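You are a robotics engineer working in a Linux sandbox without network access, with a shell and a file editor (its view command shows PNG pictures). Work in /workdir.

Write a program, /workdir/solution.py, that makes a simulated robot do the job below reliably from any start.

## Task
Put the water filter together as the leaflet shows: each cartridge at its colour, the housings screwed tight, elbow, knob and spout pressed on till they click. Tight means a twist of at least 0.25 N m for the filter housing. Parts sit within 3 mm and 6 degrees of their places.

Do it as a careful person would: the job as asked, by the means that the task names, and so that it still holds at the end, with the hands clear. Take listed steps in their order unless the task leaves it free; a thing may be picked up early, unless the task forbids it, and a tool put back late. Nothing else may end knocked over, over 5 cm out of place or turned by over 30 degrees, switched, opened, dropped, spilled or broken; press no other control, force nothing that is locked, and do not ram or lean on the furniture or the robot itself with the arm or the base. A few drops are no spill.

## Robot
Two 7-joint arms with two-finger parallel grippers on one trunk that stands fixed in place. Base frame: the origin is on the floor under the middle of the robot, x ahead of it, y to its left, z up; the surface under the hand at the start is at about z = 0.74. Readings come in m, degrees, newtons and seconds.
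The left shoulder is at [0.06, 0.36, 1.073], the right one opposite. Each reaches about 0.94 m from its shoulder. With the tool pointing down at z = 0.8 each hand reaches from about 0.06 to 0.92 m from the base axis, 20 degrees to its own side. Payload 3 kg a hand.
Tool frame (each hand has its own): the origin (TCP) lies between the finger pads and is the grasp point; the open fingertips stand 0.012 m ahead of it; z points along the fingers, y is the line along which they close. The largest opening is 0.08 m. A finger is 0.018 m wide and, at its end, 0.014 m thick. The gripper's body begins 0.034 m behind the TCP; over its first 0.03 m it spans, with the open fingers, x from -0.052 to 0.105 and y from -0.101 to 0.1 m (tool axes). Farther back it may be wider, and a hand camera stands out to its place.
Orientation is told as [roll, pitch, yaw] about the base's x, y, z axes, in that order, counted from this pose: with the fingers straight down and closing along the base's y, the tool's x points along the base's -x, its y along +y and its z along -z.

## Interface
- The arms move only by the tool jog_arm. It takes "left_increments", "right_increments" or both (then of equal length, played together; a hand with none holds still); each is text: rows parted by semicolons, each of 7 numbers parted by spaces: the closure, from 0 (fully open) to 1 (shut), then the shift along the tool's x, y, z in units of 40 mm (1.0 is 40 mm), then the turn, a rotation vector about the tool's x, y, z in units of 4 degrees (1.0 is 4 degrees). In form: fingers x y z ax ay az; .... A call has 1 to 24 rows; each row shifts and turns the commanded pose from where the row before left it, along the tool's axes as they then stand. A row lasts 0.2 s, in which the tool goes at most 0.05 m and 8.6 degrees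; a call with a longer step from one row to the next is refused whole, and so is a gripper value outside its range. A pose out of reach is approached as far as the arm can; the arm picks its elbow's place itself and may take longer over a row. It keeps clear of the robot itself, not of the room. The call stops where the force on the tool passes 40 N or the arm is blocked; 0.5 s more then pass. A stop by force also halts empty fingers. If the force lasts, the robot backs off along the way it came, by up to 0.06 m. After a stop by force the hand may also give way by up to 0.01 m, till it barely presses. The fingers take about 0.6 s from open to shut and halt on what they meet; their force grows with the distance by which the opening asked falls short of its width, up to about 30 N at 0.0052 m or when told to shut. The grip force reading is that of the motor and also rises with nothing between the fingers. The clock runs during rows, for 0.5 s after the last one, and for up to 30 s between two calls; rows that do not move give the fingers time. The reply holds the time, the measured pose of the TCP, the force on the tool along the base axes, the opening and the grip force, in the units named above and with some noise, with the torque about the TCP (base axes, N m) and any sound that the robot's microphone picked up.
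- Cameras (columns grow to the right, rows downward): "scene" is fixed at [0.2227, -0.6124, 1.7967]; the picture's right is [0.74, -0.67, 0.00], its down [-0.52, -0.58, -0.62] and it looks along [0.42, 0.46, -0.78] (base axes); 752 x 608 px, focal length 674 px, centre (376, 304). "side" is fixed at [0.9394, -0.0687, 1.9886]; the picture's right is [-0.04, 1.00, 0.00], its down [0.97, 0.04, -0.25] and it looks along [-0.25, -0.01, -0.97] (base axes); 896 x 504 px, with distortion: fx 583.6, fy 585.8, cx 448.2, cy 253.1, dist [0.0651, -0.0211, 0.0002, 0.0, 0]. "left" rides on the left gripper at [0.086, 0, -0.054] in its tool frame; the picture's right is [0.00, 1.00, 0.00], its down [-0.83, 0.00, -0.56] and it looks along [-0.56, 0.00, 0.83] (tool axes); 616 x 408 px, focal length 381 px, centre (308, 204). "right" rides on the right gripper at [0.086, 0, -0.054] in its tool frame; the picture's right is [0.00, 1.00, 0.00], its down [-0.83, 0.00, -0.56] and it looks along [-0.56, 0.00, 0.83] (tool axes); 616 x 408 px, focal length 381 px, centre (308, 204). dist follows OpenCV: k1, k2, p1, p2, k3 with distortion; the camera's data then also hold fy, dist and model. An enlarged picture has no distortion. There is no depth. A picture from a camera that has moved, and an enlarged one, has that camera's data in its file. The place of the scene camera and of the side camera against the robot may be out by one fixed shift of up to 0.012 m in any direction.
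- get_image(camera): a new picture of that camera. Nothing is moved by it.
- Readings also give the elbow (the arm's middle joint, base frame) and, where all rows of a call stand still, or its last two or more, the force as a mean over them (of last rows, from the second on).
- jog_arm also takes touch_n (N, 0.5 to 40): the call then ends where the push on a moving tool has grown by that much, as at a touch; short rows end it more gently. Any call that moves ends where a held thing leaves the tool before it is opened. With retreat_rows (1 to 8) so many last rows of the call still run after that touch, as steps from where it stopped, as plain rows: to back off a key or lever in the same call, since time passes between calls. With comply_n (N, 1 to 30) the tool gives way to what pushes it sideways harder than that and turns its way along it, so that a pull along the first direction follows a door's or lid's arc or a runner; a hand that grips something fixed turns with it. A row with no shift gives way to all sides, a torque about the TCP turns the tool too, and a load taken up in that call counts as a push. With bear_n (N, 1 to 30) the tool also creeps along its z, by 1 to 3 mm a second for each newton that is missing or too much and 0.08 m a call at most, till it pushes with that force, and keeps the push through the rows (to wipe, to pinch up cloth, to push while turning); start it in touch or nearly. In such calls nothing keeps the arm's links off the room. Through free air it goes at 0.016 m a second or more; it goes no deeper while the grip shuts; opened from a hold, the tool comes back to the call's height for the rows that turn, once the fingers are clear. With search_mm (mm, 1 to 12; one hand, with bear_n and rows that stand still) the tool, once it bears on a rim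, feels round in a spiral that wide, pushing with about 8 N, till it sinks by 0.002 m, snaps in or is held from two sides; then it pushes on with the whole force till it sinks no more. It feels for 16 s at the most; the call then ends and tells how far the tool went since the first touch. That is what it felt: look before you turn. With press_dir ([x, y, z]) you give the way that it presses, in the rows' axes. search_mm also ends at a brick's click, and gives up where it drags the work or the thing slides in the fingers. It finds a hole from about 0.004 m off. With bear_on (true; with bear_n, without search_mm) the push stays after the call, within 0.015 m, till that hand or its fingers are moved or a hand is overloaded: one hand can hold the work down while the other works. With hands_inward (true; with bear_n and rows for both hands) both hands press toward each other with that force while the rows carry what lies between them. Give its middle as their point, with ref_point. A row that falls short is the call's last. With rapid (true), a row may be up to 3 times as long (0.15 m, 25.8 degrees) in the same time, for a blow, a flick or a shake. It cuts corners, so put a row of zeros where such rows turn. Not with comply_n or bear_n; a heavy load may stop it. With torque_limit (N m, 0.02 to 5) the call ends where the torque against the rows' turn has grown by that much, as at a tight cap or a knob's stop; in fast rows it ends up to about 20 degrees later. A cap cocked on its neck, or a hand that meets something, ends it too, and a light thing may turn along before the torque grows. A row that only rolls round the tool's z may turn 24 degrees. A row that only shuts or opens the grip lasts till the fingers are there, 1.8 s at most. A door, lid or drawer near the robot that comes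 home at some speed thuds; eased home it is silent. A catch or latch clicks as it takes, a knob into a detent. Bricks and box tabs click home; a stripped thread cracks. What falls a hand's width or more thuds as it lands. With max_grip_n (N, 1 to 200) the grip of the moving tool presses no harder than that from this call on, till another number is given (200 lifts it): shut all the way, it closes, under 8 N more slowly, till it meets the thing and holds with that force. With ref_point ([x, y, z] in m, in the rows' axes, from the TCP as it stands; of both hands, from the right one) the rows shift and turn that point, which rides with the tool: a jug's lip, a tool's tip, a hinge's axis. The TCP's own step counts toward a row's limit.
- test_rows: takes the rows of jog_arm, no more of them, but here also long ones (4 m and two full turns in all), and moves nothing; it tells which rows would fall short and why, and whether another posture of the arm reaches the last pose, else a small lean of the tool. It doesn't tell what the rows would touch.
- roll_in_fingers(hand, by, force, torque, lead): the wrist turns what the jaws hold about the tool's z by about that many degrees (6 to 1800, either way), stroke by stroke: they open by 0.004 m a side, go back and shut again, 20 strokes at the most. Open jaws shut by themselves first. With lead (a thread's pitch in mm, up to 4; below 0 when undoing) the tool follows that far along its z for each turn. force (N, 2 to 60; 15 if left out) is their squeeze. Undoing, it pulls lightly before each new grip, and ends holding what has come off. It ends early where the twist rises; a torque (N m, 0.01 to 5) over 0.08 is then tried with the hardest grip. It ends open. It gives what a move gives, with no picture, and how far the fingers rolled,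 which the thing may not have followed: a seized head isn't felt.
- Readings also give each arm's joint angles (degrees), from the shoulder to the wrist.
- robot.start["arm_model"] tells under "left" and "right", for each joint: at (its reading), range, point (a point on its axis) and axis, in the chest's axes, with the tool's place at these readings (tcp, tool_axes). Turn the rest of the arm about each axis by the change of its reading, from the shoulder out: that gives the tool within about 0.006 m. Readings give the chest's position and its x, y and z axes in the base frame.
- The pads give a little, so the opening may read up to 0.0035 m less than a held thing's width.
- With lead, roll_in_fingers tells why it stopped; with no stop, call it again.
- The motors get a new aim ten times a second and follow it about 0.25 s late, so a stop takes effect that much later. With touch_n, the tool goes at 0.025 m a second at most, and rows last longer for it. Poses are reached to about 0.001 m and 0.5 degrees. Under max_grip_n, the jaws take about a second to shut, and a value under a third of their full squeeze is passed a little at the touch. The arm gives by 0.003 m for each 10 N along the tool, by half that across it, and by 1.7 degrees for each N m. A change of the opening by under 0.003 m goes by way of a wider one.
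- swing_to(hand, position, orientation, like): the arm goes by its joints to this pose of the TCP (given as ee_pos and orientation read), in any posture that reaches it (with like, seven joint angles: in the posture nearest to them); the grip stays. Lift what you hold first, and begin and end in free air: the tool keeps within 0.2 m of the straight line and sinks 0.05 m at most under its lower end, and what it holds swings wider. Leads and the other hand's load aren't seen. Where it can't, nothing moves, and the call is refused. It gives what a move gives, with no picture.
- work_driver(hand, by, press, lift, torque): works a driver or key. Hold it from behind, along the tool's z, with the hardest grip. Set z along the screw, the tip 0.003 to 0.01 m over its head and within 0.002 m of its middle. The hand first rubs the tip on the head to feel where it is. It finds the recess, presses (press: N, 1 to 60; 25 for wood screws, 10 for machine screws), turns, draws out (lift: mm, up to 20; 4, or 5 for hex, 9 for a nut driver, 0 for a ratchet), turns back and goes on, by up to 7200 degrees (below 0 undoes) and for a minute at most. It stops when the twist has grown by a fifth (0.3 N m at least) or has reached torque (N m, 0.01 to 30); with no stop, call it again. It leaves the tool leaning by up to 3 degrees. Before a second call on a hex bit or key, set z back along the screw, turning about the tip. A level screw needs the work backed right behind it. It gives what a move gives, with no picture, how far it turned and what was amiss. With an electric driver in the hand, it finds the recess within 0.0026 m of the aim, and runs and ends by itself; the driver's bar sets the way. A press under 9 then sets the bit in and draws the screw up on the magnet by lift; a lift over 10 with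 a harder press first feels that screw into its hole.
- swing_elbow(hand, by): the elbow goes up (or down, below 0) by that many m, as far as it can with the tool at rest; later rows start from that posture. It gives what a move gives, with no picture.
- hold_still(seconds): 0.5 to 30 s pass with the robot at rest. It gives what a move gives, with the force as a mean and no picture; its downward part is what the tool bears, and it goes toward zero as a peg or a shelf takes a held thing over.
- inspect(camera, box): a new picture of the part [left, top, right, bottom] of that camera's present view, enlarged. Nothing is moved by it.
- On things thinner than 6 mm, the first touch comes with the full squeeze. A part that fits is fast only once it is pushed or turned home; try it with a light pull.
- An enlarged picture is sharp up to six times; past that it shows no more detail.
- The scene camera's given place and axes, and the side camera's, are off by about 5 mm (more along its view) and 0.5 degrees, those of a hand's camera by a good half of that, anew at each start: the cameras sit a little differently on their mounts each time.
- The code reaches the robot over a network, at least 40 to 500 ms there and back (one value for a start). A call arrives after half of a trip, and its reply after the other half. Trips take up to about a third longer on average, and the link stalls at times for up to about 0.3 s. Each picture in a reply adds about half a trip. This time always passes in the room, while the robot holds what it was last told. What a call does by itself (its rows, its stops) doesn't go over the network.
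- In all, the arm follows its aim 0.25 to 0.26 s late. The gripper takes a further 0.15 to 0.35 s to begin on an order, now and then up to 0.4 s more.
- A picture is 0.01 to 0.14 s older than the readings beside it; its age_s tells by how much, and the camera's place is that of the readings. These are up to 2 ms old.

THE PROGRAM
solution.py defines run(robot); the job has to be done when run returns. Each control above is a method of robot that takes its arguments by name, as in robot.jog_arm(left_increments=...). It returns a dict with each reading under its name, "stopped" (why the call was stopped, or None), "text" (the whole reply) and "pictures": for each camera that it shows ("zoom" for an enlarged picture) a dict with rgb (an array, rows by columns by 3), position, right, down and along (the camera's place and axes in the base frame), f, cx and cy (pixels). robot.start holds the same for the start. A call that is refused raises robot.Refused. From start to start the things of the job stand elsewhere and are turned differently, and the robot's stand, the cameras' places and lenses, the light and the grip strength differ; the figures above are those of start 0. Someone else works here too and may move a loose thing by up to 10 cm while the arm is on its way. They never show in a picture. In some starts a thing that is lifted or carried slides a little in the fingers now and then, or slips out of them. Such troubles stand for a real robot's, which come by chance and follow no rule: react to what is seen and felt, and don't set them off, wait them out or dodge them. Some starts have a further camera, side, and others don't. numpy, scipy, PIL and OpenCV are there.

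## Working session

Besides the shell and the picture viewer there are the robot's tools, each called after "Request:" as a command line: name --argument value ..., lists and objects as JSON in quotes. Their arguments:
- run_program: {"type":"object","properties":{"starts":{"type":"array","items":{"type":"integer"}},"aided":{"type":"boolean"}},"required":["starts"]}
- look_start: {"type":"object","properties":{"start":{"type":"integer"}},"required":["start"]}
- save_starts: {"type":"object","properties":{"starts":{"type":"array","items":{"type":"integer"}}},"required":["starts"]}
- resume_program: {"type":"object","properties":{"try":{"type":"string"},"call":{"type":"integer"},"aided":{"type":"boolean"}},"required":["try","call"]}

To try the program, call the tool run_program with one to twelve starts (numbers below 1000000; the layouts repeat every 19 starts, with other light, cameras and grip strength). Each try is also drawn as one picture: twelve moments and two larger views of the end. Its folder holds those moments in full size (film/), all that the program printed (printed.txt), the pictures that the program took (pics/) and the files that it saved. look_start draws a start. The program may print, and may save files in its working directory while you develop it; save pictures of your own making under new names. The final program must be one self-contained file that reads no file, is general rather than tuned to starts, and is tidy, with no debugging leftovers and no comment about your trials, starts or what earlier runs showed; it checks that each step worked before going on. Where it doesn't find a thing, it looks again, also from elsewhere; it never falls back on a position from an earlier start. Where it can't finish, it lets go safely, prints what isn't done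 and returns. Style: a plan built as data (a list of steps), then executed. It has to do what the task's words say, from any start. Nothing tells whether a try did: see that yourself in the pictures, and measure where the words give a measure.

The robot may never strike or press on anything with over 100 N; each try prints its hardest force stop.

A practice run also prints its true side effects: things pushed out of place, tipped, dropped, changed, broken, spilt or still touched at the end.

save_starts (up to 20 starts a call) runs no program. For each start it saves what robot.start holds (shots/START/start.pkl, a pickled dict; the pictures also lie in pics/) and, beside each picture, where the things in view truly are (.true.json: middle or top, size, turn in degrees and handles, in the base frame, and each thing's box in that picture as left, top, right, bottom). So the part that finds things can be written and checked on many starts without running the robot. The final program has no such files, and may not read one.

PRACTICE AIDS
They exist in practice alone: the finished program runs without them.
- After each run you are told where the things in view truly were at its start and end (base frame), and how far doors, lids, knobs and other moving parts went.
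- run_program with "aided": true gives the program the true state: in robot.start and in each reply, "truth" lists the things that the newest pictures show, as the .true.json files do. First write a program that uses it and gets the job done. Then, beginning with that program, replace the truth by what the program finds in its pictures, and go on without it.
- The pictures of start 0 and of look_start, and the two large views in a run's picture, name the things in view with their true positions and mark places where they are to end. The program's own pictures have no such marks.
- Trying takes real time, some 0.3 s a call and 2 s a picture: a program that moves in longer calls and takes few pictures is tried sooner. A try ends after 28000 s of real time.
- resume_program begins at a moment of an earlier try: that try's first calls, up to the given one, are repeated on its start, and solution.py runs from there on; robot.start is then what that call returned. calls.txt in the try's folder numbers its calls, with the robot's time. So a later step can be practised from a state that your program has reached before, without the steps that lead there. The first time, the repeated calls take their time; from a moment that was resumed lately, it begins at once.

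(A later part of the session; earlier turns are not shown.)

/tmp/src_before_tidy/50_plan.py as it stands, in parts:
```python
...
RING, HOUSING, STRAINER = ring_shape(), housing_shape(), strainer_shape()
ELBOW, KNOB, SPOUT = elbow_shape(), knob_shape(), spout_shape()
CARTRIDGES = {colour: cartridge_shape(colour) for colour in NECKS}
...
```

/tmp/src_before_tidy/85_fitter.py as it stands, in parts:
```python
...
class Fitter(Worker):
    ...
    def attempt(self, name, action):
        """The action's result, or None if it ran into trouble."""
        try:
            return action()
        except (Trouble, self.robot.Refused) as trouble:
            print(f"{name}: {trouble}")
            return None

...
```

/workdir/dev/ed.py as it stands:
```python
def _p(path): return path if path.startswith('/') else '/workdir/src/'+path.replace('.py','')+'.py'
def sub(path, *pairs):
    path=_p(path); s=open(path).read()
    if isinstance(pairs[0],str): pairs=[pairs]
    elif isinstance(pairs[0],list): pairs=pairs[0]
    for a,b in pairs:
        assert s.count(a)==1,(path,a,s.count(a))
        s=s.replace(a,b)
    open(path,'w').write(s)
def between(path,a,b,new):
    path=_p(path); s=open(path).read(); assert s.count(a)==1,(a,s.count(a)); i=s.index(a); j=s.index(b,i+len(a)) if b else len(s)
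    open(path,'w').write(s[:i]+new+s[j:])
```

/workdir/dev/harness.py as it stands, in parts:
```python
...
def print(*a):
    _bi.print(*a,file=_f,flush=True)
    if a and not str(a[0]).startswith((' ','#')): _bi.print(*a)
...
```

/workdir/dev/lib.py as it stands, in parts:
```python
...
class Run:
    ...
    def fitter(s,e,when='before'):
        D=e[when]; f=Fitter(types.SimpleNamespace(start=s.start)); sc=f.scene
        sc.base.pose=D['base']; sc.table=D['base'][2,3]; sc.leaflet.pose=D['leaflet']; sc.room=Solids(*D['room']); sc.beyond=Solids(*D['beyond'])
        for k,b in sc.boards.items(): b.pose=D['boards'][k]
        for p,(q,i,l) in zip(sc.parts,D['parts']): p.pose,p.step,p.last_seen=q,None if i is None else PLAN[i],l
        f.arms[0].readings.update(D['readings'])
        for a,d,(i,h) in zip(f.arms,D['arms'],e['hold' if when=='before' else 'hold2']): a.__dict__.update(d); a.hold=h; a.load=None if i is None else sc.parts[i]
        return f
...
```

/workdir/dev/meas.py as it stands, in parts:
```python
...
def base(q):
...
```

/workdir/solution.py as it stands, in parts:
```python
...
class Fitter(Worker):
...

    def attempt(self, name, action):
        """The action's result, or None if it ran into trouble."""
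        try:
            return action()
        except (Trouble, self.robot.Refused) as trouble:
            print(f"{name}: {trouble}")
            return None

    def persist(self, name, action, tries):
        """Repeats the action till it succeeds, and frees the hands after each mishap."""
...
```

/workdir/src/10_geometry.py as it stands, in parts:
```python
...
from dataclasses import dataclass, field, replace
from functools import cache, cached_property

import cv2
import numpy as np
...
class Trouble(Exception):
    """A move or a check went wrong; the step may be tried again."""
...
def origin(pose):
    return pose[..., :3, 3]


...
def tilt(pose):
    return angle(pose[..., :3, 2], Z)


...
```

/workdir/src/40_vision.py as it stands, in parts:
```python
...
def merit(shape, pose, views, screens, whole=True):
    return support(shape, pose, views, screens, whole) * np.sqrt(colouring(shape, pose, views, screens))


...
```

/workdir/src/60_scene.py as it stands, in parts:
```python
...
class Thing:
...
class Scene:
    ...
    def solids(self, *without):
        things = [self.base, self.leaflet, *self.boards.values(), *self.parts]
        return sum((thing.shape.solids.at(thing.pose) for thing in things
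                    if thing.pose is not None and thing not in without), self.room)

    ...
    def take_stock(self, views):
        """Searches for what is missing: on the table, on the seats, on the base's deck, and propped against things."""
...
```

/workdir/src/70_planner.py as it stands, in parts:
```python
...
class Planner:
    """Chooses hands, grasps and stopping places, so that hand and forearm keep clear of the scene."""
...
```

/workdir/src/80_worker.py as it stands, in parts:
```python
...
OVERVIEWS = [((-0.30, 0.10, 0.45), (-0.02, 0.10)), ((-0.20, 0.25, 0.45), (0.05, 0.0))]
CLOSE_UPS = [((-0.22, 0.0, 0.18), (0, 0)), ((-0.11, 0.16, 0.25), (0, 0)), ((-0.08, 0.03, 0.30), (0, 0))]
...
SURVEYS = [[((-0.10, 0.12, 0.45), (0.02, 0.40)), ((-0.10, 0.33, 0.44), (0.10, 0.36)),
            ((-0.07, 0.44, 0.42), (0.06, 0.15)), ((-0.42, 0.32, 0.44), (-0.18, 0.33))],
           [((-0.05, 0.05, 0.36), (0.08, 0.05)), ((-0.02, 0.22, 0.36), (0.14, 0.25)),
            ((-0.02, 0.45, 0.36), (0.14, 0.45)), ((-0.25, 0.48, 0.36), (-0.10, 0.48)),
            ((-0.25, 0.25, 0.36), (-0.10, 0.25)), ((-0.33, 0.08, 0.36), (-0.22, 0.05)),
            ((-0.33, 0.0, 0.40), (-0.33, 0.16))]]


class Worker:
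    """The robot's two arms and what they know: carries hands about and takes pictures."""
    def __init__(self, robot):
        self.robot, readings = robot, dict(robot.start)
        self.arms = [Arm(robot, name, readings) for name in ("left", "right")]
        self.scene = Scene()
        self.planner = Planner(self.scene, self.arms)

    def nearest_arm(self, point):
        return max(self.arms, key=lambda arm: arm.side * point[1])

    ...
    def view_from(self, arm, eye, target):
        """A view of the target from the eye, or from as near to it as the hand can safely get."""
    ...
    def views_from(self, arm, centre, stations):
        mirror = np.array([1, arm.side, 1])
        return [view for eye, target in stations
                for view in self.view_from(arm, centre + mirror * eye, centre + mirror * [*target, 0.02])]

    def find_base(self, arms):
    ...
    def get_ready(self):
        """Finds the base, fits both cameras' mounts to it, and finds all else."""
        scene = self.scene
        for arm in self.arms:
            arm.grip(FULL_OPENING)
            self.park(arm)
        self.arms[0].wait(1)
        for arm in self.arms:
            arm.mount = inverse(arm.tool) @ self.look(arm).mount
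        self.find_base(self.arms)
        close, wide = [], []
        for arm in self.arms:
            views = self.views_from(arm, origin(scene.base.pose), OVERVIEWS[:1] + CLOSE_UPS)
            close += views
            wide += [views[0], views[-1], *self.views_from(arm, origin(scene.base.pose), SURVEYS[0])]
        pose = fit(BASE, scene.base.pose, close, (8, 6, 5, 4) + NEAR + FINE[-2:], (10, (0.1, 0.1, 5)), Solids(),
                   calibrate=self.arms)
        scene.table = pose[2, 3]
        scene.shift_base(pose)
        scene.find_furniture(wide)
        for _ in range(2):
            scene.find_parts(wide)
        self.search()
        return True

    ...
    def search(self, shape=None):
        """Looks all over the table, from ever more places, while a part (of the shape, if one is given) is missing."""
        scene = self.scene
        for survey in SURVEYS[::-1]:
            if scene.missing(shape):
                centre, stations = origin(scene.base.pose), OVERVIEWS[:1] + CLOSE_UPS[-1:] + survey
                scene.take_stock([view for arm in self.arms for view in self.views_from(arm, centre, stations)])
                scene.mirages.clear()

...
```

```bash
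cd /workdir/dev; python - <<'EOF'
from ed import *
sub('85_fitter','''    def attempt(self, name, action):
        """The action's result, or None if it ran into trouble."""
        try:
            return action()
        except (Trouble, self.robot.Refused) as trouble:
            print(f"{name}: {trouble}")
            return None

''','')
sub('80_worker',[('''    def nearest_arm(self, point):''','''    def attempt(self, name, action):
        """The action's result, or None if it ran into trouble."""
        try:
            return action()
        except (Trouble, self.robot.Refused) as trouble:
            print(f"{name}: {trouble}")
            return None

    def nearest_arm(self, point):'''),
('''        self.planner = Planner(self.scene, self.arms)
''','''        self.planner = Planner(self.scene, self.arms)
        self.sidesteps = cycle(SIDESTEPS)
'''),
('''            ((-0.33, 0.0, 0.40), (-0.33, 0.16))]]
''','''            ((-0.33, 0.0, 0.40), (-0.33, 0.16))]]
# Each search shifts its stations otherwise than the one before.
SIDESTEPS = np.array([(0, 0, 0), (0, 0, 0), (0.04, -0.05, 0), (0.04, 0.05, 0), (-0.04, 0.04, 0), (-0.04, -0.04, 0)])
'''),
('''        mirror = np.array([1, arm.side, 1])
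        return [view for eye, target in stations
                for view in self.view_from(arm, centre + mirror * eye, centre + mirror * [*target, 0.02])]
''','''        """The views from those of the stations that the hand gets to."""
        views, mirror = [], np.array([1, arm.side, 1])
        for eye, target in stations:
            eye, target = centre + mirror * eye, centre + mirror * [*target, 0.02]
            views += self.attempt("looking", lambda: self.view_from(arm, eye, target)) or []
        return views
'''),
('''            close += views
''','''            if len(views) < 3:
                raise Trouble(f"the {arm.name} hand does not get a good look at the base")
            close += views
'''),
('''                centre, stations = origin(scene.base.pose), OVERVIEWS[:1] + CLOSE_UPS[-1:] + survey
''','''                centre = origin(scene.base.pose) + next(self.sidesteps)
                stations = OVERVIEWS[:1] + CLOSE_UPS[-1:] + survey
''')])
sub('10_geometry','''from functools import cache, cached_property
''','''from functools import cache, cached_property
from itertools import cycle
''')
EOF
cd /workdir; awk 'length>120' src/*.py; cd dev; export OMP_NUM_THREADS=1; (python t_plan.py 4 16 > /tmp/p1.txt &  python t_plan.py 12 > /tmp/p2.txt; wait); cat /tmp/p1.txt /tmp/p2.txt; ls /workdir/runs | tail -20
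```

```text
4 26s rin:l p0 a0 t0 r-80/50 c0.1 | rin:l p0 a0 t0 r-110/-80 c0.1 | rin:l p0 a10 t10 r-160/-40 c0.3 | whi:l p0 a0 t0 r-100/60 c0.0 | bla:l p0 a0 t0 r-100/50 c0.0 | blu:l p0 a10 t10 r180/-40 c0.2 | hou:r p0 a-10 t10 r-20/30 c0.0 | hou>stand:r p1 a-90 t1 r84/90 c6.7 | hou:r p0 a-10 t10 r30/20 c0.0 | hou>lie:r p3 a-75 t17 r-54/134 c8.5 | hou:r p0 a30 t60 r135/-180 c3.2 | str:r p0 a30 t30 r140/-20 c0.7 | elb:r p0 a-30 t30 r-37/110 c0.7 | kno:r p0 a30 t30 r155/10 c1.8 | spo>seat:r p0 a-75 t19 r-76/-90 c8.7 | spo~70:r p5 a0 t0 r20/90 c0.7
16 32s rin:l p0 a0 t0 r-100/-140 c0.1 | rin:l p0 a0 t0 r-20/150 c0.1 | rin:r p0 a0 t0 r100/40 c0.2 | whi:l p0 a0 t0 r-10/160 c0.0 | bla:l p0 a10 t10 r150/-30 c0.0 | blu:l p0 a-10 t10 r-10/140 c0.2 | hou:r p0 a0 t0 r80/-60 c0.0 | hou:r p0 a0 t0 r70/-60 c0.0 | hou>stand:r p1 a-90 t0 r79/80 c6.4 | hou:r p0 a10 t10 r-150/20 c0.0 | str:r p0 a30 t30 r160/-20 c0.5 | elb:r p0 a-30 t30 r-124/110 c1.1 | kno:r p0 a20 t20 r175/0 c2.0 | spo>lie:r p11 a-20 t9 r8/89 c17.4 | spo>seat:r p0 a-75 t19 r-0/-90 c8.6 | spo~90:r p5 a0 t0 r0/90 c0.8
12 20s rin:l p0 a0 t0 r-140/-10 c0.1 | rin:l p0 a0 t0 r-0/-70 c0.1 | rin:l p0 a10 t10 r170/-30 c0.4 | whi:l p0 a20 t20 r-10/-0 c0.1 | bla:l p0 a0 t0 r-80/-120 c0.0 | blu:l p0 a10 t10 r-170/-30 c0.1 | hou:r p0 a-10 t10 r0/-150 c0.0 | hou:r p0 a0 t0 r-90/-60 c0.0 | hou>stand:r p1 a-75 t15 r11/50 c6.3 | hou:r p0 a0 t0 r-50/-70 c0.0 | str:r p0 a30 t30 r170/-20 c0.4 | elb:r p0 a-30 t30 r54/110 c0.8 | kno:r p0 a30 t12 r73/10 c1.5 | spo>seat:r p0 a-75 t18 r6/-90 c8.0 | spo~90:r p5 a0 t0 r-0/90 c0.8
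024_start30
024_start31
025_start35
025_start36
025_start37
025_start45
025_start49
025_start50
026_start51
026_start52
026_start53
026_start57
026_start58
026_start59
026_start60
026_start61
026_start62
026_start63
026_start65
026_start67
```

```bash
cd /workdir; cat src/70_planner.py
```

```text
# ---------------------------------------------------------------------------------------- planning

SPARE_OPENING = 0.012
STAND_OFF = 0.045
REGRASP_COST = 3.5
PUSH = 0.065


def backed(tool, distance):
    return tool @ frame([0, 0, -distance])


def crowding(gap, least, ample):
    """A cost that starts where a gap is less than ample and is infinite where it is less than least."""
    return np.where(gap < least, np.inf, np.clip((ample - gap) / (ample - least), 0, 1) ** 2)


@cache
def grasp_table(shape):
    """All grasps of a shape by pinch and lean (rows) and azimuth (columns), their widths and own costs."""
    grasps, costs = [], []
    for pinch in shape.pinches:
        tools = pinch.grasps()
        fingers, spread = finger_balls(pinch.width * MM), finger_balls(pinch.width * MM + SPARE_OPENING)
        allowed = np.isin(LEANS, pinch.leans)[:, None] & np.isin(AZIMUTHS, pinch.azimuths)
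        cost = np.where(allowed, pinch.cost + 0.6 * (LEANS[:, None] / 60) ** 2, np.inf)
        cost = cost + np.where(gaps(shape.solids, tools, fingers) < -2 * MM, np.inf, 0)
        for distance in 0, 0.015, 0.03, STAND_OFF:
            cost += 0.25 * crowding(gaps(shape.solids, backed(tools, distance), spread), 2 * MM, 5 * MM)
            cost += 0.25 * crowding(gaps(shape.solids, backed(tools, distance), PALM), 3 * MM, 8 * MM)
        grasps.append(tools)
        costs.append(cost)
    widths = np.repeat([pinch.width * MM for pinch in shape.pinches], len(LEANS))
    return np.concatenate(grasps), widths, np.concatenate(costs)


def blindness(grasps):
    """From 0 to 1: how far the hand's camera fails to see the upright part's foot, or sees it only end on."""
    camera = grasps @ CAMERA_MOUNT
    foot = origin(inverse(camera))
    outside = ramp(np.abs(foot[..., 1]) / np.maximum(foot[..., 2], MM), 0.4, 0.55)
    return np.maximum(outside, ramp(angle(origin(camera), Z), 22, 10))


def aiming_cost(grasps):
    """High where the camera would look away from the seat, or where the foot hangs unseen or far from the fingers."""
    looking_up, lever = ramp(angle((grasps @ CAMERA_MOUNT)[..., :3, 2], -Z), 66, 76), grasps[..., 2, 3]
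    unseen = blindness(grasps) * np.interp(lever, [0.025, 0.06], [0.25, 1.3])
    return 9 * np.maximum(looking_up, unseen) + 20 * (lever > 0.12)


@dataclass(eq=False)
class Site:
    """A place where a part may be put: what it costs to reach it there, and from there on, for each turn of it."""
    pose: np.ndarray
    onward: np.ndarray
    step: Step = None
    final: bool = False
    access: np.ndarray = None

    def options(self):
        return np.array([np.roll(self.access, -index, -1) for index in range(len(AZIMUTHS))])


@dataclass
class Leg:
    """One pick and place.  With a sweep (degrees) it is a swivel on the seat; with no site, a pick out of a corner."""
    cost: float
    arm: Arm
    start: np.ndarray
    grasp: np.ndarray
    width: float
    site: Site = None
    facing: float = 0
    sweep: float = None


class Planner:
    """Chooses hands, grasps and stopping places, so that hand and forearm keep clear of the scene."""

    def __init__(self, scene, arms):
        self.scene, self.arms = scene, arms
        self.failed = []

    def room_cost(self, tools, widths, obstacles):
        """How cramped the hand is at the poses, on its way in and on its way up."""
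        costs, widths = np.zeros(len(tools)), np.broadcast_to(widths, len(tools))
        for way, opened in ((np.eye(4), False), (frame([0, 0, -0.02]), False), (frame([0, 0, -STAND_OFF]), True)):
            for rise in (MM, 0.03, 0.07) if way[2, 3] != -0.02 else (MM,):
                for width in np.unique(widths):
                    left = np.flatnonzero(np.isfinite(costs) & (widths == width))
                    poses = moved(tools[left] @ way, rise * Z)
                    fingers = finger_balls(FULL_OPENING if opened else width + SPARE_OPENING)
                    costs[left] = np.maximum(costs[left], crowding(gaps(obstacles, poses, fingers), 0.5 * MM, 7 * MM)
                                             + 2 * crowding(gaps(obstacles, poses, PALM), 4 * MM, 20 * MM))
        return costs

    def arm_cost(self, arm, tools, obstacles):
        """What it costs the arm to be at the poses, to back off from them, and to keep off the other, parked, hand."""
        joints, reached = arm.linkage.solve(tools)
        reached &= arm.linkage.solve(backed(tools, STAND_OFF), joints, rounds=8)[1]
        cost = 0.5 * arm.linkage.strain(joints) + crowding(arm.linkage.forearm_gap(joints, obstacles), 0, 0.04)
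        cost += 1.5 * np.clip(-arm.side * tools[:, 1, 3] - 0.05, 0, None)
        parked = next(origin(other.home) for other in self.arms if other is not arm)
        hand = placed(tools, np.outer([0, -0.12, -0.24], Z))
        cost += crowding(norm((hand - parked)[..., :2]).min(1), 0.27, 0.33)
        for other, tool in self.failed:
            if other is arm:
                shift, swivel = apart(tools, tool)
                cost += 1.5 * ((shift < 0.02) & (swivel < 18))
        return np.where(reached, cost, np.inf), joints

    def access(self, shape, pose, obstacles, wanted=True):
        """For each arm and grasp, the cost of having the hand on a part at the pose."""
        grasps, widths, own = grasp_table(shape)
        costs = np.full((len(self.arms),) + own.shape, np.inf)
        rows, columns = np.nonzero(np.isfinite(own).any(1, keepdims=True) & np.ones(own.shape, bool) & wanted)
        tools = pose @ grasps[rows, columns]
        room = np.where(tools[:, 2, 2] < 0.1, 0, np.inf)
        room[room == 0] = self.room_cost(tools[room == 0], widths[rows][room == 0], obstacles)
        for cost, arm in zip(costs, self.arms):
            fits = np.isfinite(room) & (norm(placed(tools, [0, 0, -0.3]) - arm.linkage.shoulder) < 0.9)
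            if fits.any():
                cost[rows[fits], columns[fits]] = room[fits] + self.arm_cost(arm, tools[fits], obstacles)[0]
        return costs

    def free_spots(self, part, around):
        """Two spots on the bare table in front of the base: well inside its edges, roomy, and near the given point."""
        spots = origin(self.scene.base.pose) + grid(np.arange(-0.247, -0.11, 0.02), np.arange(-0.44, 0.45, 0.02), [0])
        things = self.scene.solids(part)
        things = Solids(things.rods, things.boxes[1:])
        room = things.distance(spots[:, None] + np.array([0.005, 0.04, 0.09])[:, None] * Z, 0.14).min(1)
        rating = np.where(room > 0.05, room - 0.25 * norm(spots[:, :2] - around), -np.inf)
        for _ in range(2):
            if np.isfinite(rating.max()):
                best = spots[rating.argmax()]
                rating[norm(spots - best) < 0.12] = -np.inf
                yield best

    def table_sites(self, part, around):
        """Sites on free spots: upright if the part can stand, and lying but facing other ways.

        A part that stands on its head is only tipped so far that it sinks onto its side.
        """
        for number, spot in enumerate(self.free_spots(part, around)):
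            if part.shape.stands:
                yield Site(frame(spot), np.zeros(len(AZIMUTHS)))
            if tilt(part.pose) > 45 and number == 0:
                lying = blend(part.pose, self.scene.laid_flat(part), 0.78 if part.on_its_head else 1)
                onward = np.where((AZIMUTHS == 0) | part.on_its_head, 1.0, np.inf)
                for bearing in 135, 180, 225:
                    pose = turn(Z, bearing - np.degrees(np.arctan2(lying[1, 2], lying[0, 2]))) @ lying
                    yield Site(part.shape.on_spot(pose, spot), onward)

    def goal_site(self, step):
        facing = np.zeros(len(AZIMUTHS)) if step.facing is None else np.where(AZIMUTHS == step.facing % 360, 0, np.inf)
        return Site(self.scene.seat(step, step.let_go), facing, step, final=True)

    def first_leg(self, part, goals, stops=(), without=()):
        """The first leg of the cheapest way to bring the part to one of the goals, by way of stops if need be."""
        shape, obstacles = part.shape, self.scene.solids(part, *without)
        grasps, widths, own = grasp_table(shape)
        starts = [part.pose]
        if shape.reversible and tilt(part.pose) > 30:
            starts.append(part.pose @ shape.upside_down)
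        picks = own + np.array([self.access(shape, start, obstacles, np.isfinite(own))
                                + 30 * np.maximum(norm((origin(start @ grasps) - part.middle)[..., :2]) - 0.015, 0)
                                for start in starts])
        if not np.isfinite(picks).any():
            return None
        sites, leg, stops = list(goals), None, iter(stops)
        for regrasps in range(4):
            for site in sites:
                if site.access is None:
                    site.access = self.access(shape, site.pose, obstacles)
                    site.access += aiming_cost(grasps) if site.step else 0.3 * blindness(grasps)
            ahead = np.array([site.options() for site in sites])
            if regrasps == 0:
                values = np.array([site.onward for site in sites])
            else:
                entry = np.array([site.onward for site in sites])
                stopping = entry + REGRASP_COST + (ahead + own + held).min((2, 3, 4))
                values = np.where(np.array([site.final for site in sites])[:, None], entry, stopping)
            totals = (ahead + values[..., None, None, None]).reshape((-1,) + ahead.shape[2:])
            held = totals.min(0)
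            start, arm, row, column = np.unravel_index((picks + held).argmin(), picks.shape)
            cost = (picks + held).min()
            if np.isfinite(cost):
                site, facing = divmod(totals[:, arm, row, column].argmin(), len(AZIMUTHS))
                leg = Leg(cost, self.arms[arm], starts[start], grasps[row, column], widths[row],
                          sites[site], AZIMUTHS[facing])
                if cost < picks.min() + (regrasps + 1) * REGRASP_COST + 1:
                    break
            sites += list(stops)
        return leg

    def handiest(self, arm, poses, short=3 * MM):
        """Of these poses for the arm's load, the one that the hand best reaches as it now holds it, or None."""
        tools, obstacles = moved(poses, short * Z) @ inverse(arm.hold), self.scene.solids(arm.load)
        costs = self.room_cost(tools, arm.opening, obstacles) + self.arm_cost(arm, tools, obstacles)[0]
        return poses[(costs + apart(tools, arm.tool)[1] / 60).argmin()] if np.isfinite(costs).any() else None

    def resting_place(self, arm):
        """A pose on a free spot of the table in which the arm can leave its load: at rest, or else as it now hangs."""
        shape, spots = arm.load.shape, list(self.free_spots(arm.load, [0.5, 0.2 * arm.side]))
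        at_rest = [np.eye(4)] * shape.stands + [rests[0] for rests in shape.rests if tilt(rests[0]) > 85]
        for attitudes in (at_rest, [arm.tool @ arm.hold]) if spots else ():
            poses = [shape.on_spot(turned, spot) for spot in spots for attitude in attitudes
                     for turned in turn(Z, all_round(20)) @ attitude]
            pose = self.handiest(arm, np.array(poses), short=8 * MM)
            if pose is not None:
                return pose
        raise Trouble("the table has no free spot")

    def ring_costs(self, arm, tools, widths, obstacles):
        """For poses that follow each other (first axis): each one's cost, and if the joints flow on to the next."""
        flat, shape = tools.reshape(-1, 4, 4), tools.shape[:-2]
        costs, joints = self.arm_cost(arm, flat, obstacles)
        costs += self.room_cost(flat, np.broadcast_to(widths, shape).ravel(), obstacles)
        joints = joints.reshape(shape + (7,))
        return costs.reshape(shape), np.abs(np.roll(joints, -1, 0) - joints).max(-1) < np.radians(28)

    def swivel_leg(self, part, step):
        """The leg that turns a perched part on its seat, the short way or the long, till it faces as it should."""
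        scene, legs = self.scene, []
        grasps, widths, own = grasp_table(part.shape)
        rows, columns = np.nonzero(np.isfinite(own) & (angle(grasps[..., :3, 2], -Z) < 35))
        now = scene.facing(part)
        short = 0 if step.facing is None else wrapped(step.facing - now)
        for sweep in [short] if abs(short) < 60 else [short, short - 360 * np.sign(short)]:
            facings = now + np.linspace(0, sweep, int(abs(sweep) / 18) + 2)
            poses = scene.seat(step, step.home + 3, facings)
            tools = poses[:, None] @ grasps[rows, columns]
            if scene.leeway(step, facings[1:]).min() > 2 * MM:
                for arm in self.arms:
                    costs, flows = self.ring_costs(arm, tools, widths[rows], scene.solids(part))
                    costs = np.where(flows[:-1].all(0), costs.max(0) + own[rows, columns] + abs(sweep) / 360, np.inf)
                    row, column = rows[costs.argmin()], columns[costs.argmin()]
                    legs.append(Leg(costs.min(), arm, poses[0], grasps[row, column], widths[row], self.goal_site(step),
                                    now + sweep, sweep))
        return min((leg for leg in legs if leg.cost < 6), key=lambda leg: leg.cost, default=None)

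    def toward_seat(self, part, step, without=()):
        """A part that has to face a certain way may first be perched on its seat facing another.

        From there it is swivelled, if the hand has room for that, or else picked up anew.
        """
        scene = self.scene
        if part.on_its_head:
            return self.out_of_the_way(part)
        goals, stops = [self.goal_site(step)], self.table_sites(part, [0.52, 0.4 * part.pose[1, 3]])
        if step.finish == "click" and scene.perched(part, step):
            leg = self.swivel_leg(part, step)
            if leg:
                return leg
        elif step.facing is not None:
            perch = replace(step, let_go=step.home + 7, finish="lay")
            pose, barred = scene.seat(perch, perch.let_go), np.where(scene.leeway(step, AZIMUTHS) > 0.012, 0, np.inf)
            if part.shape.edges[:, 2].max() > HOUSING.edges[:, 2].max():
                goals.append(Site(pose, barred + REGRASP_COST, perch, final=True))
            else:
                stops = [Site(pose, barred + 1, perch), *stops]
        return self.first_leg(part, goals, stops, without)

    def out_of_the_way(self, part):
        sites = list(self.table_sites(part, [0.44, 0.6 * part.pose[1, 3]]))
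        for site in sites:
            site.final, site.onward = True, site.onward * REGRASP_COST
        return self.first_leg(part, sites) if sites else None

    def next_move(self, step):
        """The part to move next (the step's own, or one that is in the way), and its leg unless it is cornered."""
        scene = self.scene
        seat = origin(scene.seat(step, step.home))
        own_parts = sorted(scene.loose(step.shape), key=lambda part: norm(part.middle - seat))
        for part in self.must_go_first(step):
            leg = self.out_of_the_way(part)
            if leg or self.rough_leg(part) or self.best_push(part):
                return part, leg
        legs = []
        for part in own_parts:
            legs += [(part, leg) for leg in [self.toward_seat(part, step)] if leg]
            if legs and legs[-1][1].cost < 2:
                break
        if legs:
            return min(legs, key=lambda pair: pair[1].cost)
        for part in own_parts:
            near = [other for other in scene.loose() if other is not part and
                    min(norm(other.middle - part.middle), norm(other.middle - seat)) < 0.17]
            for other in sorted(near, key=lambda other: norm(other.middle - part.middle)):
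                if self.toward_seat(part, step, without=[other]):
                    leg = self.out_of_the_way(other)
                    if leg:
                        return other, leg
        return own_parts[0], None

    def rough_leg(self, part):
        """The leg, if there is one, that pinches a cornered part anyhow, just to get it out."""
        solids, obstacles = part.shape.solids.at(part.pose), self.scene.solids(part)
        leans = turn(X, [-15, 0, 15])[:, None] @ turn(Y, np.arange(-50, 51, 10))
        attitudes, legs = (turn(Z, all_round(6))[:, None, None] @ leans @ POINTING_DOWN).reshape(-1, 4, 4), []
        for a, b, radius, _ in (piece for piece in solids.rods if norm(piece[1] - piece[0]) > 0.015):
            for share, depth, extra in grid([0.2, 0.5, 0.8], [0.003, 0.008], [-0.003, 0.004, 0.011]):
                width = min(2 * radius + extra, FULL_OPENING - SPARE_OPENING)
                tools = backed(moved(attitudes, a + share * (b - a)), depth)
                tools = tools[(np.abs(tools[:, :3, 1] @ unit(b - a)) < 0.7) & (gaps(solids, tools, PALM) > 3 * MM)
                              & (gaps(solids, tools, finger_balls(width + SPARE_OPENING)) > 1.5 * MM)]
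                costs = (self.room_cost(tools, width, obstacles) + 2 * (tools[:, :3, 1] @ unit(b - a)) ** 2
                         + 30 * norm((origin(tools) - part.middle)[:, :2]) + 60 * depth)
                best = np.argsort(costs)[:min(np.isfinite(costs).sum(), 40)]
                for arm in self.arms if len(best) else []:
                    totals = costs[best] + self.arm_cost(arm, tools[best], obstacles)[0]
                    grasp = inverse(part.pose) @ tools[best[totals.argmin()]]
                    legs.append(Leg(totals.min(), arm, part.pose, grasp, width))
        return min((leg for leg in legs if np.isfinite(leg.cost)), key=lambda leg: leg.cost, default=None)

    def push_along(self, part, way, obstacles):
        """For a level push of the part: the cost, the arm, and the pose of its shut fingers behind the part."""
        skin, across = placed(part.pose, part.shape.skin[:, :3]) - part.middle, np.cross(Z, way)
        leans = spin(np.radians(grid([-20, 0, 20], [-40, -20, 0, 20], [0])))
        attitudes = (leans[:, None] @ turn(Z, all_round(15)) @ POINTING_DOWN).reshape(-1, 4, 4)
        fingers, tools = finger_balls(0), []
        centres = rotated(attitudes, fingers[:, :3])
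        front = np.where(fingers[:, 2] > -0.01, centres @ way + fingers[:, 3], -1).max(1)
        bottom = (centres[..., 2] - fingers[:, 3]).min(1)
        for aside, share in grid([-0.007, 0, 0.007], [0.15, 0.4]):
            rear = (skin @ way)[np.abs(skin @ across - aside) < 0.01].min(initial=0) - 3 * MM
            height = skin[:, 2].min() + share * min(np.ptp(skin[:, 2]), 0.03)
            behind = aside * across + np.outer(rear - front, way) + np.outer(height - bottom, Z)
            tools += list(moved(attitudes, part.middle + behind))
        tools, room = np.array(tools), np.zeros(len(tools))
        for share, rise in grid([0, 0.5, 1], [0, 0.04, 0.08]):
            poses = moved(tools, share * PUSH * way + rise * Z)
            room = np.maximum(room, crowding(gaps(obstacles, poses, fingers), 0.5 * MM, 6 * MM)
                              + crowding(gaps(obstacles, poses, PALM), 6 * MM, 20 * MM))
            tools, room = tools[np.isfinite(room)], room[np.isfinite(room)]
            if not len(tools):
                return np.inf, None, None
        costs = np.array([room + (tilt(tools) - 180) ** 2 / 40 ** 2 + self.arm_cost(arm, tools, obstacles)[0]
                          + self.arm_cost(arm, moved(tools, PUSH * way), obstacles)[0] for arm in self.arms])
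        arm, tool = np.unravel_index(costs.argmin(), costs.shape)
        return costs.min(), self.arms[arm], tools[tool]

    def best_push(self, part):
        """The arm, its pose and the way for pushing a part that no grasp reaches to where one does, or None."""
        obstacles, own, options = self.scene.solids(part), grasp_table(part.shape)[2], []
        skin = placed(part.pose, part.shape.skin[:, :3]) + 3 * MM * Z
        for way in rotated(turn(Z, all_round(15)), X):
            squeeze = np.maximum(-obstacles.distance(skin + np.linspace(0, PUSH, 7)[:, None, None] * way).min(1), 0)
            if squeeze.max() < squeeze[0] + 3 * MM:
                cost, arm, tool = self.push_along(part, way, obstacles)
                if np.isfinite(cost):
                    pushed = moved(part.pose, (PUSH - 0.008) * way)
                    later = self.access(part.shape, pushed, obstacles, np.isfinite(own)) + own
                    options.append((cost + min(later.min(), 6) + squeeze.max() / MM, arm, tool, way))
        return min(options, key=lambda option: option[0])[1:] if options else None

    def longest_stroke(self, part):
        """The arm, and its grasps on a seated housing's cap in clockwise order, for the longest turn in one go."""
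        grasps, widths, own = grasp_table(part.shape)
        pose, obstacles, strokes = frame(origin(part.pose), self.scene.base.pose[:3, :3]), self.scene.solids(part), []
        for row in np.flatnonzero(np.abs(LEANS) <= 30):
            tools = pose @ grasps[row, ::-1]
            for arm in self.arms:
                costs, flows = self.ring_costs(arm, tools, widths[row], obstacles)
                linked = flows & (np.maximum(costs, np.roll(costs, -1)) < 2.5)
                for first in np.flatnonzero(linked & ~np.roll(linked, 1)):
                    run = (first + np.arange(np.roll(linked, -first).argmin() + 1)) % len(tools)
                    worth = len(run) * (1 - abs(LEANS[row]) / 60) - costs[run].mean()
                    strokes.append((worth, arm, grasps[row, ::-1][run]))
        if not strokes:
            raise Trouble("no hand can turn it")
        return max(strokes, key=lambda stroke: stroke[0])[1:]

    def must_go_first(self, step):
        """Loose parts that lie on the step's seat, or that could hardly be picked up once the step is done."""
        seated = step.shape.solids.at(self.scene.seat(step, step.home))
        column = Solids([rod((*step.spot, step.home), (*step.spot, 200), 32)]).at(self.scene.base.pose)
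        for part in self.scene.loose():
            if part.shape is step.shape:
                continue
            gap = gaps(column, part.pose, part.shape.skin)
            if gap < 0.004:
                yield part
            elif gap < 0.1 and step.shape is not RING:
                own, fixtures = grasp_table(part.shape)[2], self.scene.solids(*self.scene.loose())
                now, later = ((self.access(part.shape, part.pose, obstacles, np.isfinite(own)) + own).min()
                              for obstacles in (fixtures, fixtures + seated))
                if later >= now + 2:
                    yield part
```

```bash
cd /workdir/dev; export OMP_NUM_THREADS=1; python - <<'EOF'
from lib import *
for name in ('026_start61','026_start53','026_start62','026_start57'):
    R=Run(name); e=R.events[len(R.events)//2]; f=R.fitter(e,'after')
    for a in f.arms: a.load=None
    print(name,origin(f.scene.base.pose))
    for arm in f.arms:
        out=[]
        def travel(a,goal):
            cam=goal@a.mount; out.append(np.round((origin(cam)-origin(f.scene.base.pose))*100).astype(int).tolist())
        f.travel=travel; f.look=lambda a:1
        for ss in (0,2,4):
            out.clear()
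            v=f.views_from(arm,origin(f.scene.base.pose)+SIDESTEPS[ss],OVERVIEWS[:1]+CLOSE_UPS[-1:]+SURVEYS[1]+SURVEYS[0])
            print(' ',arm.name,ss,len(v),out)
EOF
```

```text
026_start61 [ 0.7 -0.1  0.7]
  left 0 13 [[-30, 10, 45], [-9, 4, 30], [-7, 6, 36], [-2, 22, 36], [-2, 45, 36], [-25, 48, 36], [-25, 25, 36], [-33, 8, 36], [-34, 2, 40], [-10, 12, 45], [-10, 33, 44], [-7, 44, 42], [-42, 32, 44]]
  left 2 13 [[-26, 5, 45], [-9, 2, 30], [-7, 4, 36], [1, 17, 36], [2, 40, 36], [-21, 43, 36], [-21, 20, 36], [-29, 3, 36], [-29, -5, 40], [-6, 7, 45], [-6, 28, 44], [-3, 39, 42], [-38, 27, 44]]
  left 4 13 [[-34, 14, 45], [-12, 7, 30], [-9, 9, 36], [-6, 26, 36], [-6, 49, 36], [-42, 48, 41], [-29, 29, 36], [-37, 12, 36], [-38, 6, 40], [-14, 16, 45], [-14, 37, 44], [-11, 48, 42], [-46, 36, 44]]
  right 0 13 [[-30, -10, 45], [-8, -3, 30], [-5, -5, 36], [-2, -22, 36], [-2, -45, 36], [-25, -48, 36], [-25, -25, 36], [-33, -8, 36], [-33, 0, 40], [-10, -12, 45], [-10, -33, 44], [-7, -44, 42], [-42, -32, 44]]
  right 2 13 [[-26, -15, 45], [-4, -8, 30], [-1, -10, 36], [2, -27, 36], [1, -50, 36], [-21, -53, 36], [-21, -30, 36], [-29, -13, 36], [-29, -5, 40], [-6, -17, 45], [-6, -38, 44], [-3, -49, 42], [-38, -37, 44]]
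  right 4 13 [[-34, -6, 45], [-12, 1, 30], [-9, -1, 36], [-6, -18, 36], [-6, -41, 36], [-29, -44, 36], [-29, -21, 36], [-37, -4, 36], [-37, 4, 40], [-14, -8, 45], [-14, -29, 44], [-11, -40, 42], [-46, -28, 44]]
026_start53 [0.7 0.  0.7]
  left 0 13 [[-30, 10, 45], [-9, 3, 30], [-5, 5, 36], [-2, 22, 36], [-2, 45, 36], [-25, 48, 36], [-25, 25, 36], [-33, 8, 36], [-33, 0, 40], [-10, 12, 45], [-10, 33, 44], [-7, 44, 42], [-42, 32, 44]]
  left 2 13 [[-26, 5, 45], [-11, 2, 30], [-4, 1, 36], [2, 17, 36], [2, 40, 36], [-21, 43, 36], [-21, 20, 36], [-29, 3, 36], [-29, -5, 40], [-6, 7, 45], [-6, 28, 44], [-3, 39, 42], [-38, 27, 44]]
  left 4 13 [[-34, 14, 45], [-12, 7, 30], [-9, 9, 36], [-6, 26, 36], [-6, 49, 36], [-36, 48, 36], [-29, 29, 36], [-37, 12, 36], [-37, 4, 40], [-14, 16, 45], [-14, 37, 44], [-11, 48, 42], [-46, 36, 44]]
  right 0 13 [[-30, -10, 45], [-15, -7, 30], [-9, -8, 36], [-2, -22, 36], [-2, -45, 36], [-25, -48, 36], [-25, -25, 36], [-33, -8, 36], [-33, 0, 40], [-10, -12, 45], [-10, -33, 44], [-7, -44, 42], [-42, -32, 44]]
  right 2 13 [[-26, -15, 45], [-14, -13, 30], [-7, -13, 36], [2, -27, 36], [2, -50, 36], [-21, -53, 36], [-21, -30, 36], [-29, -13, 36], [-29, -5, 40], [-6, -17, 45], [-6, -38, 44], [-3, -49, 42], [-38, -37, 44]]
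  right 4 13 [[-34, -6, 45], [-14, 0, 30], [-9, -1, 36], [-6, -18, 36], [-6, -41, 36], [-29, -44, 36], [-29, -21, 36], [-37, -4, 36], [-37, 4, 40], [-14, -8, 45], [-14, -29, 44], [-11, -40, 42], [-46, -28, 44]]
026_start62 [0.7 0.1 0.7]
  left 0 13 [[-30, 10, 45], [-8, 3, 30], [-5, 5, 36], [-2, 22, 36], [-2, 45, 36], [-25, 48, 36], [-25, 25, 36], [-33, 8, 36], [-33, 0, 40], [-10, 12, 45], [-10, 33, 44], [-7, 44, 42], [-42, 32, 44]]
  left 2 13 [[-26, 5, 45], [-4, -2, 30], [-1, 0, 36], [2, 17, 36], [2, 40, 36], [-21, 43, 36], [-21, 20, 36], [-29, 3, 36], [-29, -5, 40], [-6, 7, 45], [-6, 28, 44], [-3, 39, 42], [-38, 27, 44]]
  left 4 13 [[-34, 14, 45], [-12, 7, 30], [-9, 9, 36], [-6, 26, 36], [-6, 49, 36], [-33, 48, 36], [-29, 29, 36], [-37, 12, 36], [-37, 4, 45], [-14, 16, 45], [-14, 37, 44], [-11, 48, 42], [-46, 36, 44]]
  right 0 13 [[-30, -10, 45], [-11, -6, 30], [-8, -7, 36], [-2, -22, 36], [-2, -45, 36], [-25, -48, 36], [-25, -25, 36], [-33, -8, 36], [-33, 0, 40], [-10, -12, 45], [-10, -33, 44], [-7, -44, 42], [-42, -32, 44]]
  right 2 13 [[-26, -15, 45], [-7, -10, 30], [-5, -13, 36], [2, -27, 36], [2, -50, 36], [-21, -53, 36], [-21, -30, 36], [-29, -13, 36], [-29, -5, 40], [-6, -17, 45], [-6, -38, 44], [-3, -49, 42], [-38, -37, 44]]
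  right 4 13 [[-34, -6, 45], [-14, -1, 30], [-12, -4, 36], [-6, -18, 36], [-6, -41, 36], [-29, -44, 36], [-29, -21, 36], [-37, -4, 36], [-37, 4, 40], [-14, -8, 45], [-14, -29, 44], [-11, -40, 42], [-46, -28, 44]]
026_start57 [ 0.8 -0.   0.7]
  left 0 13 [[-30, 10, 45], [-12, 5, 30], [-11, 8, 36], [-6, 23, 36], [-5, 45, 36], [-25, 48, 36], [-25, 25, 36], [-33, 8, 36], [-33, 0, 40], [-10, 12, 45], [-10, 33, 44], [-7, 44, 42], [-42, 32, 44]]
  left 2 13 [[-26, 5, 45], [-12, 3, 30], [-11, 5, 36], [-6, 19, 36], [-4, 40, 36], [-21, 43, 36], [-21, 20, 36], [-29, 3, 36], [-32, -2, 40], [-6, 7, 45], [-9, 28, 44], [-3, 39, 42], [-38, 27, 44]]
  left 4 13 [[-34, 14, 45], [-14, 8, 30], [-12, 10, 36], [-6, 26, 36], [-7, 49, 36], [-39, 49, 36], [-29, 29, 36], [-37, 12, 36], [-37, 4, 40], [-14, 16, 45], [-14, 37, 44], [-11, 48, 42], [-46, 36, 44]]
  right 0 13 [[-30, -10, 45], [-12, -5, 30], [-10, -7, 36], [-5, -23, 36], [-5, -45, 36], [-25, -48, 36], [-25, -25, 36], [-33, -8, 36], [-33, 0, 40], [-10, -12, 45], [-10, -33, 44], [-7, -44, 42], [-42, -32, 44]]
  right 2 13 [[-26, -15, 45], [-9, -10, 30], [-8, -12, 36], [-4, -28, 36], [-5, -48, 36], [-21, -53, 36], [-21, -30, 36], [-29, -13, 36], [-29, -5, 40], [-6, -17, 45], [-8, -38, 44], [-3, -49, 42], [-38, -37, 44]]
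  right 4 13 [[-34, -6, 45], [-15, -1, 30], [-13, -3, 36], [-7, -18, 36], [-6, -41, 36], [-29, -44, 36], [-29, -21, 36], [-37, -4, 36], [-37, 4, 40], [-14, -8, 45], [-14, -29, 44], [-11, -40, 42], [-46, -28, 44]]
```

```bash
cd /workdir/dev; export OMP_NUM_THREADS=1; cat > t_false.py <<'EOF'
from lib import *
# parts that are out of sight must not be 'found' by take_stock
for name in sys.argv[1:]:
    R=Run(name); ev=[e for e in R.events if e['kind']=='look_for_lost' and e['after']['n']>e['before']['n']]
    for e in ev[:2]:
        a,b=e['before']['n']+1,e['after']['n']; f=R.fitter(e,'after'); sc=f.scene; views=[]
        for n in range(a,b+1):
            nm,k,r=R.tape[n-1]
            if nm=='get_image': views.append(R.view(f,n))
            else: f.arms[0].readings.update(r)
        gone=[]
        for sh in (RING,CARTRIDGES['black'],CARTRIDGES['white'],CARTRIDGES['blue'],HOUSING,STRAINER,ELBOW,KNOB,SPOUT):
            t=Thing(sh); sc.parts.append(t); gone.append(t)
        t0=time.time(); sc.take_stock(views)
        print(name,a,b,len(views),f'{time.time()-t0:.0f}s','FALSE',[(p.shape.name,p.middle*1e3,round(tilt(p.pose)),round(merit(p.shape,p.pose,views,sc.solids(p)),2)) for p in gone if p.pose is not None],flush=True)
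EOF
(timeout 500 python t_false.py 026_start53 026_start58 > /tmp/p1.txt 2>&1 & timeout 500 python t_false.py 026_start62 026_start57 > /tmp/p2.txt 2>&1; wait); cat /tmp/p1.txt /tmp/p2.txt
```

```text
026_start53 146 151 3 204s FALSE [('ring', array([695. , 112.2, 780. ]), 1, np.float64(0.31)), ('knob', array([690. ,  42.4, 791.8]), 20, np.float64(0.35))]
026_start53 204 209 3 209s FALSE [('ring', array([695.1, 112.3, 776.3]), 0, np.float64(0.34)), ('white cartridge', array([842.5, 192.4, 765.8]), 95, np.float64(0.4)), ('knob', array([496.9, 323.9, 788.4]), 101, np.float64(0.34))]
026_start62 234 239 3 177s FALSE [('ring', array([694.5, 212. , 776.7]), 0, np.float64(0.44)), ('housing', array([855.3,  -1.8, 800.2]), 47, np.float64(0.33)), ('spout', array([ 482.5, -133. ,  771.4]), 94, np.float64(0.37))]
026_start57 100 105 3 205s FALSE [('ring', array([795.5,  63.8, 777. ]), 0, np.float64(0.39)), ('white cartridge', array([937.7, 143.1, 771.5]), 85, np.float64(0.36)), ('knob', array([796.2, -13.3, 786.4]), 10, np.float64(0.4))]
```

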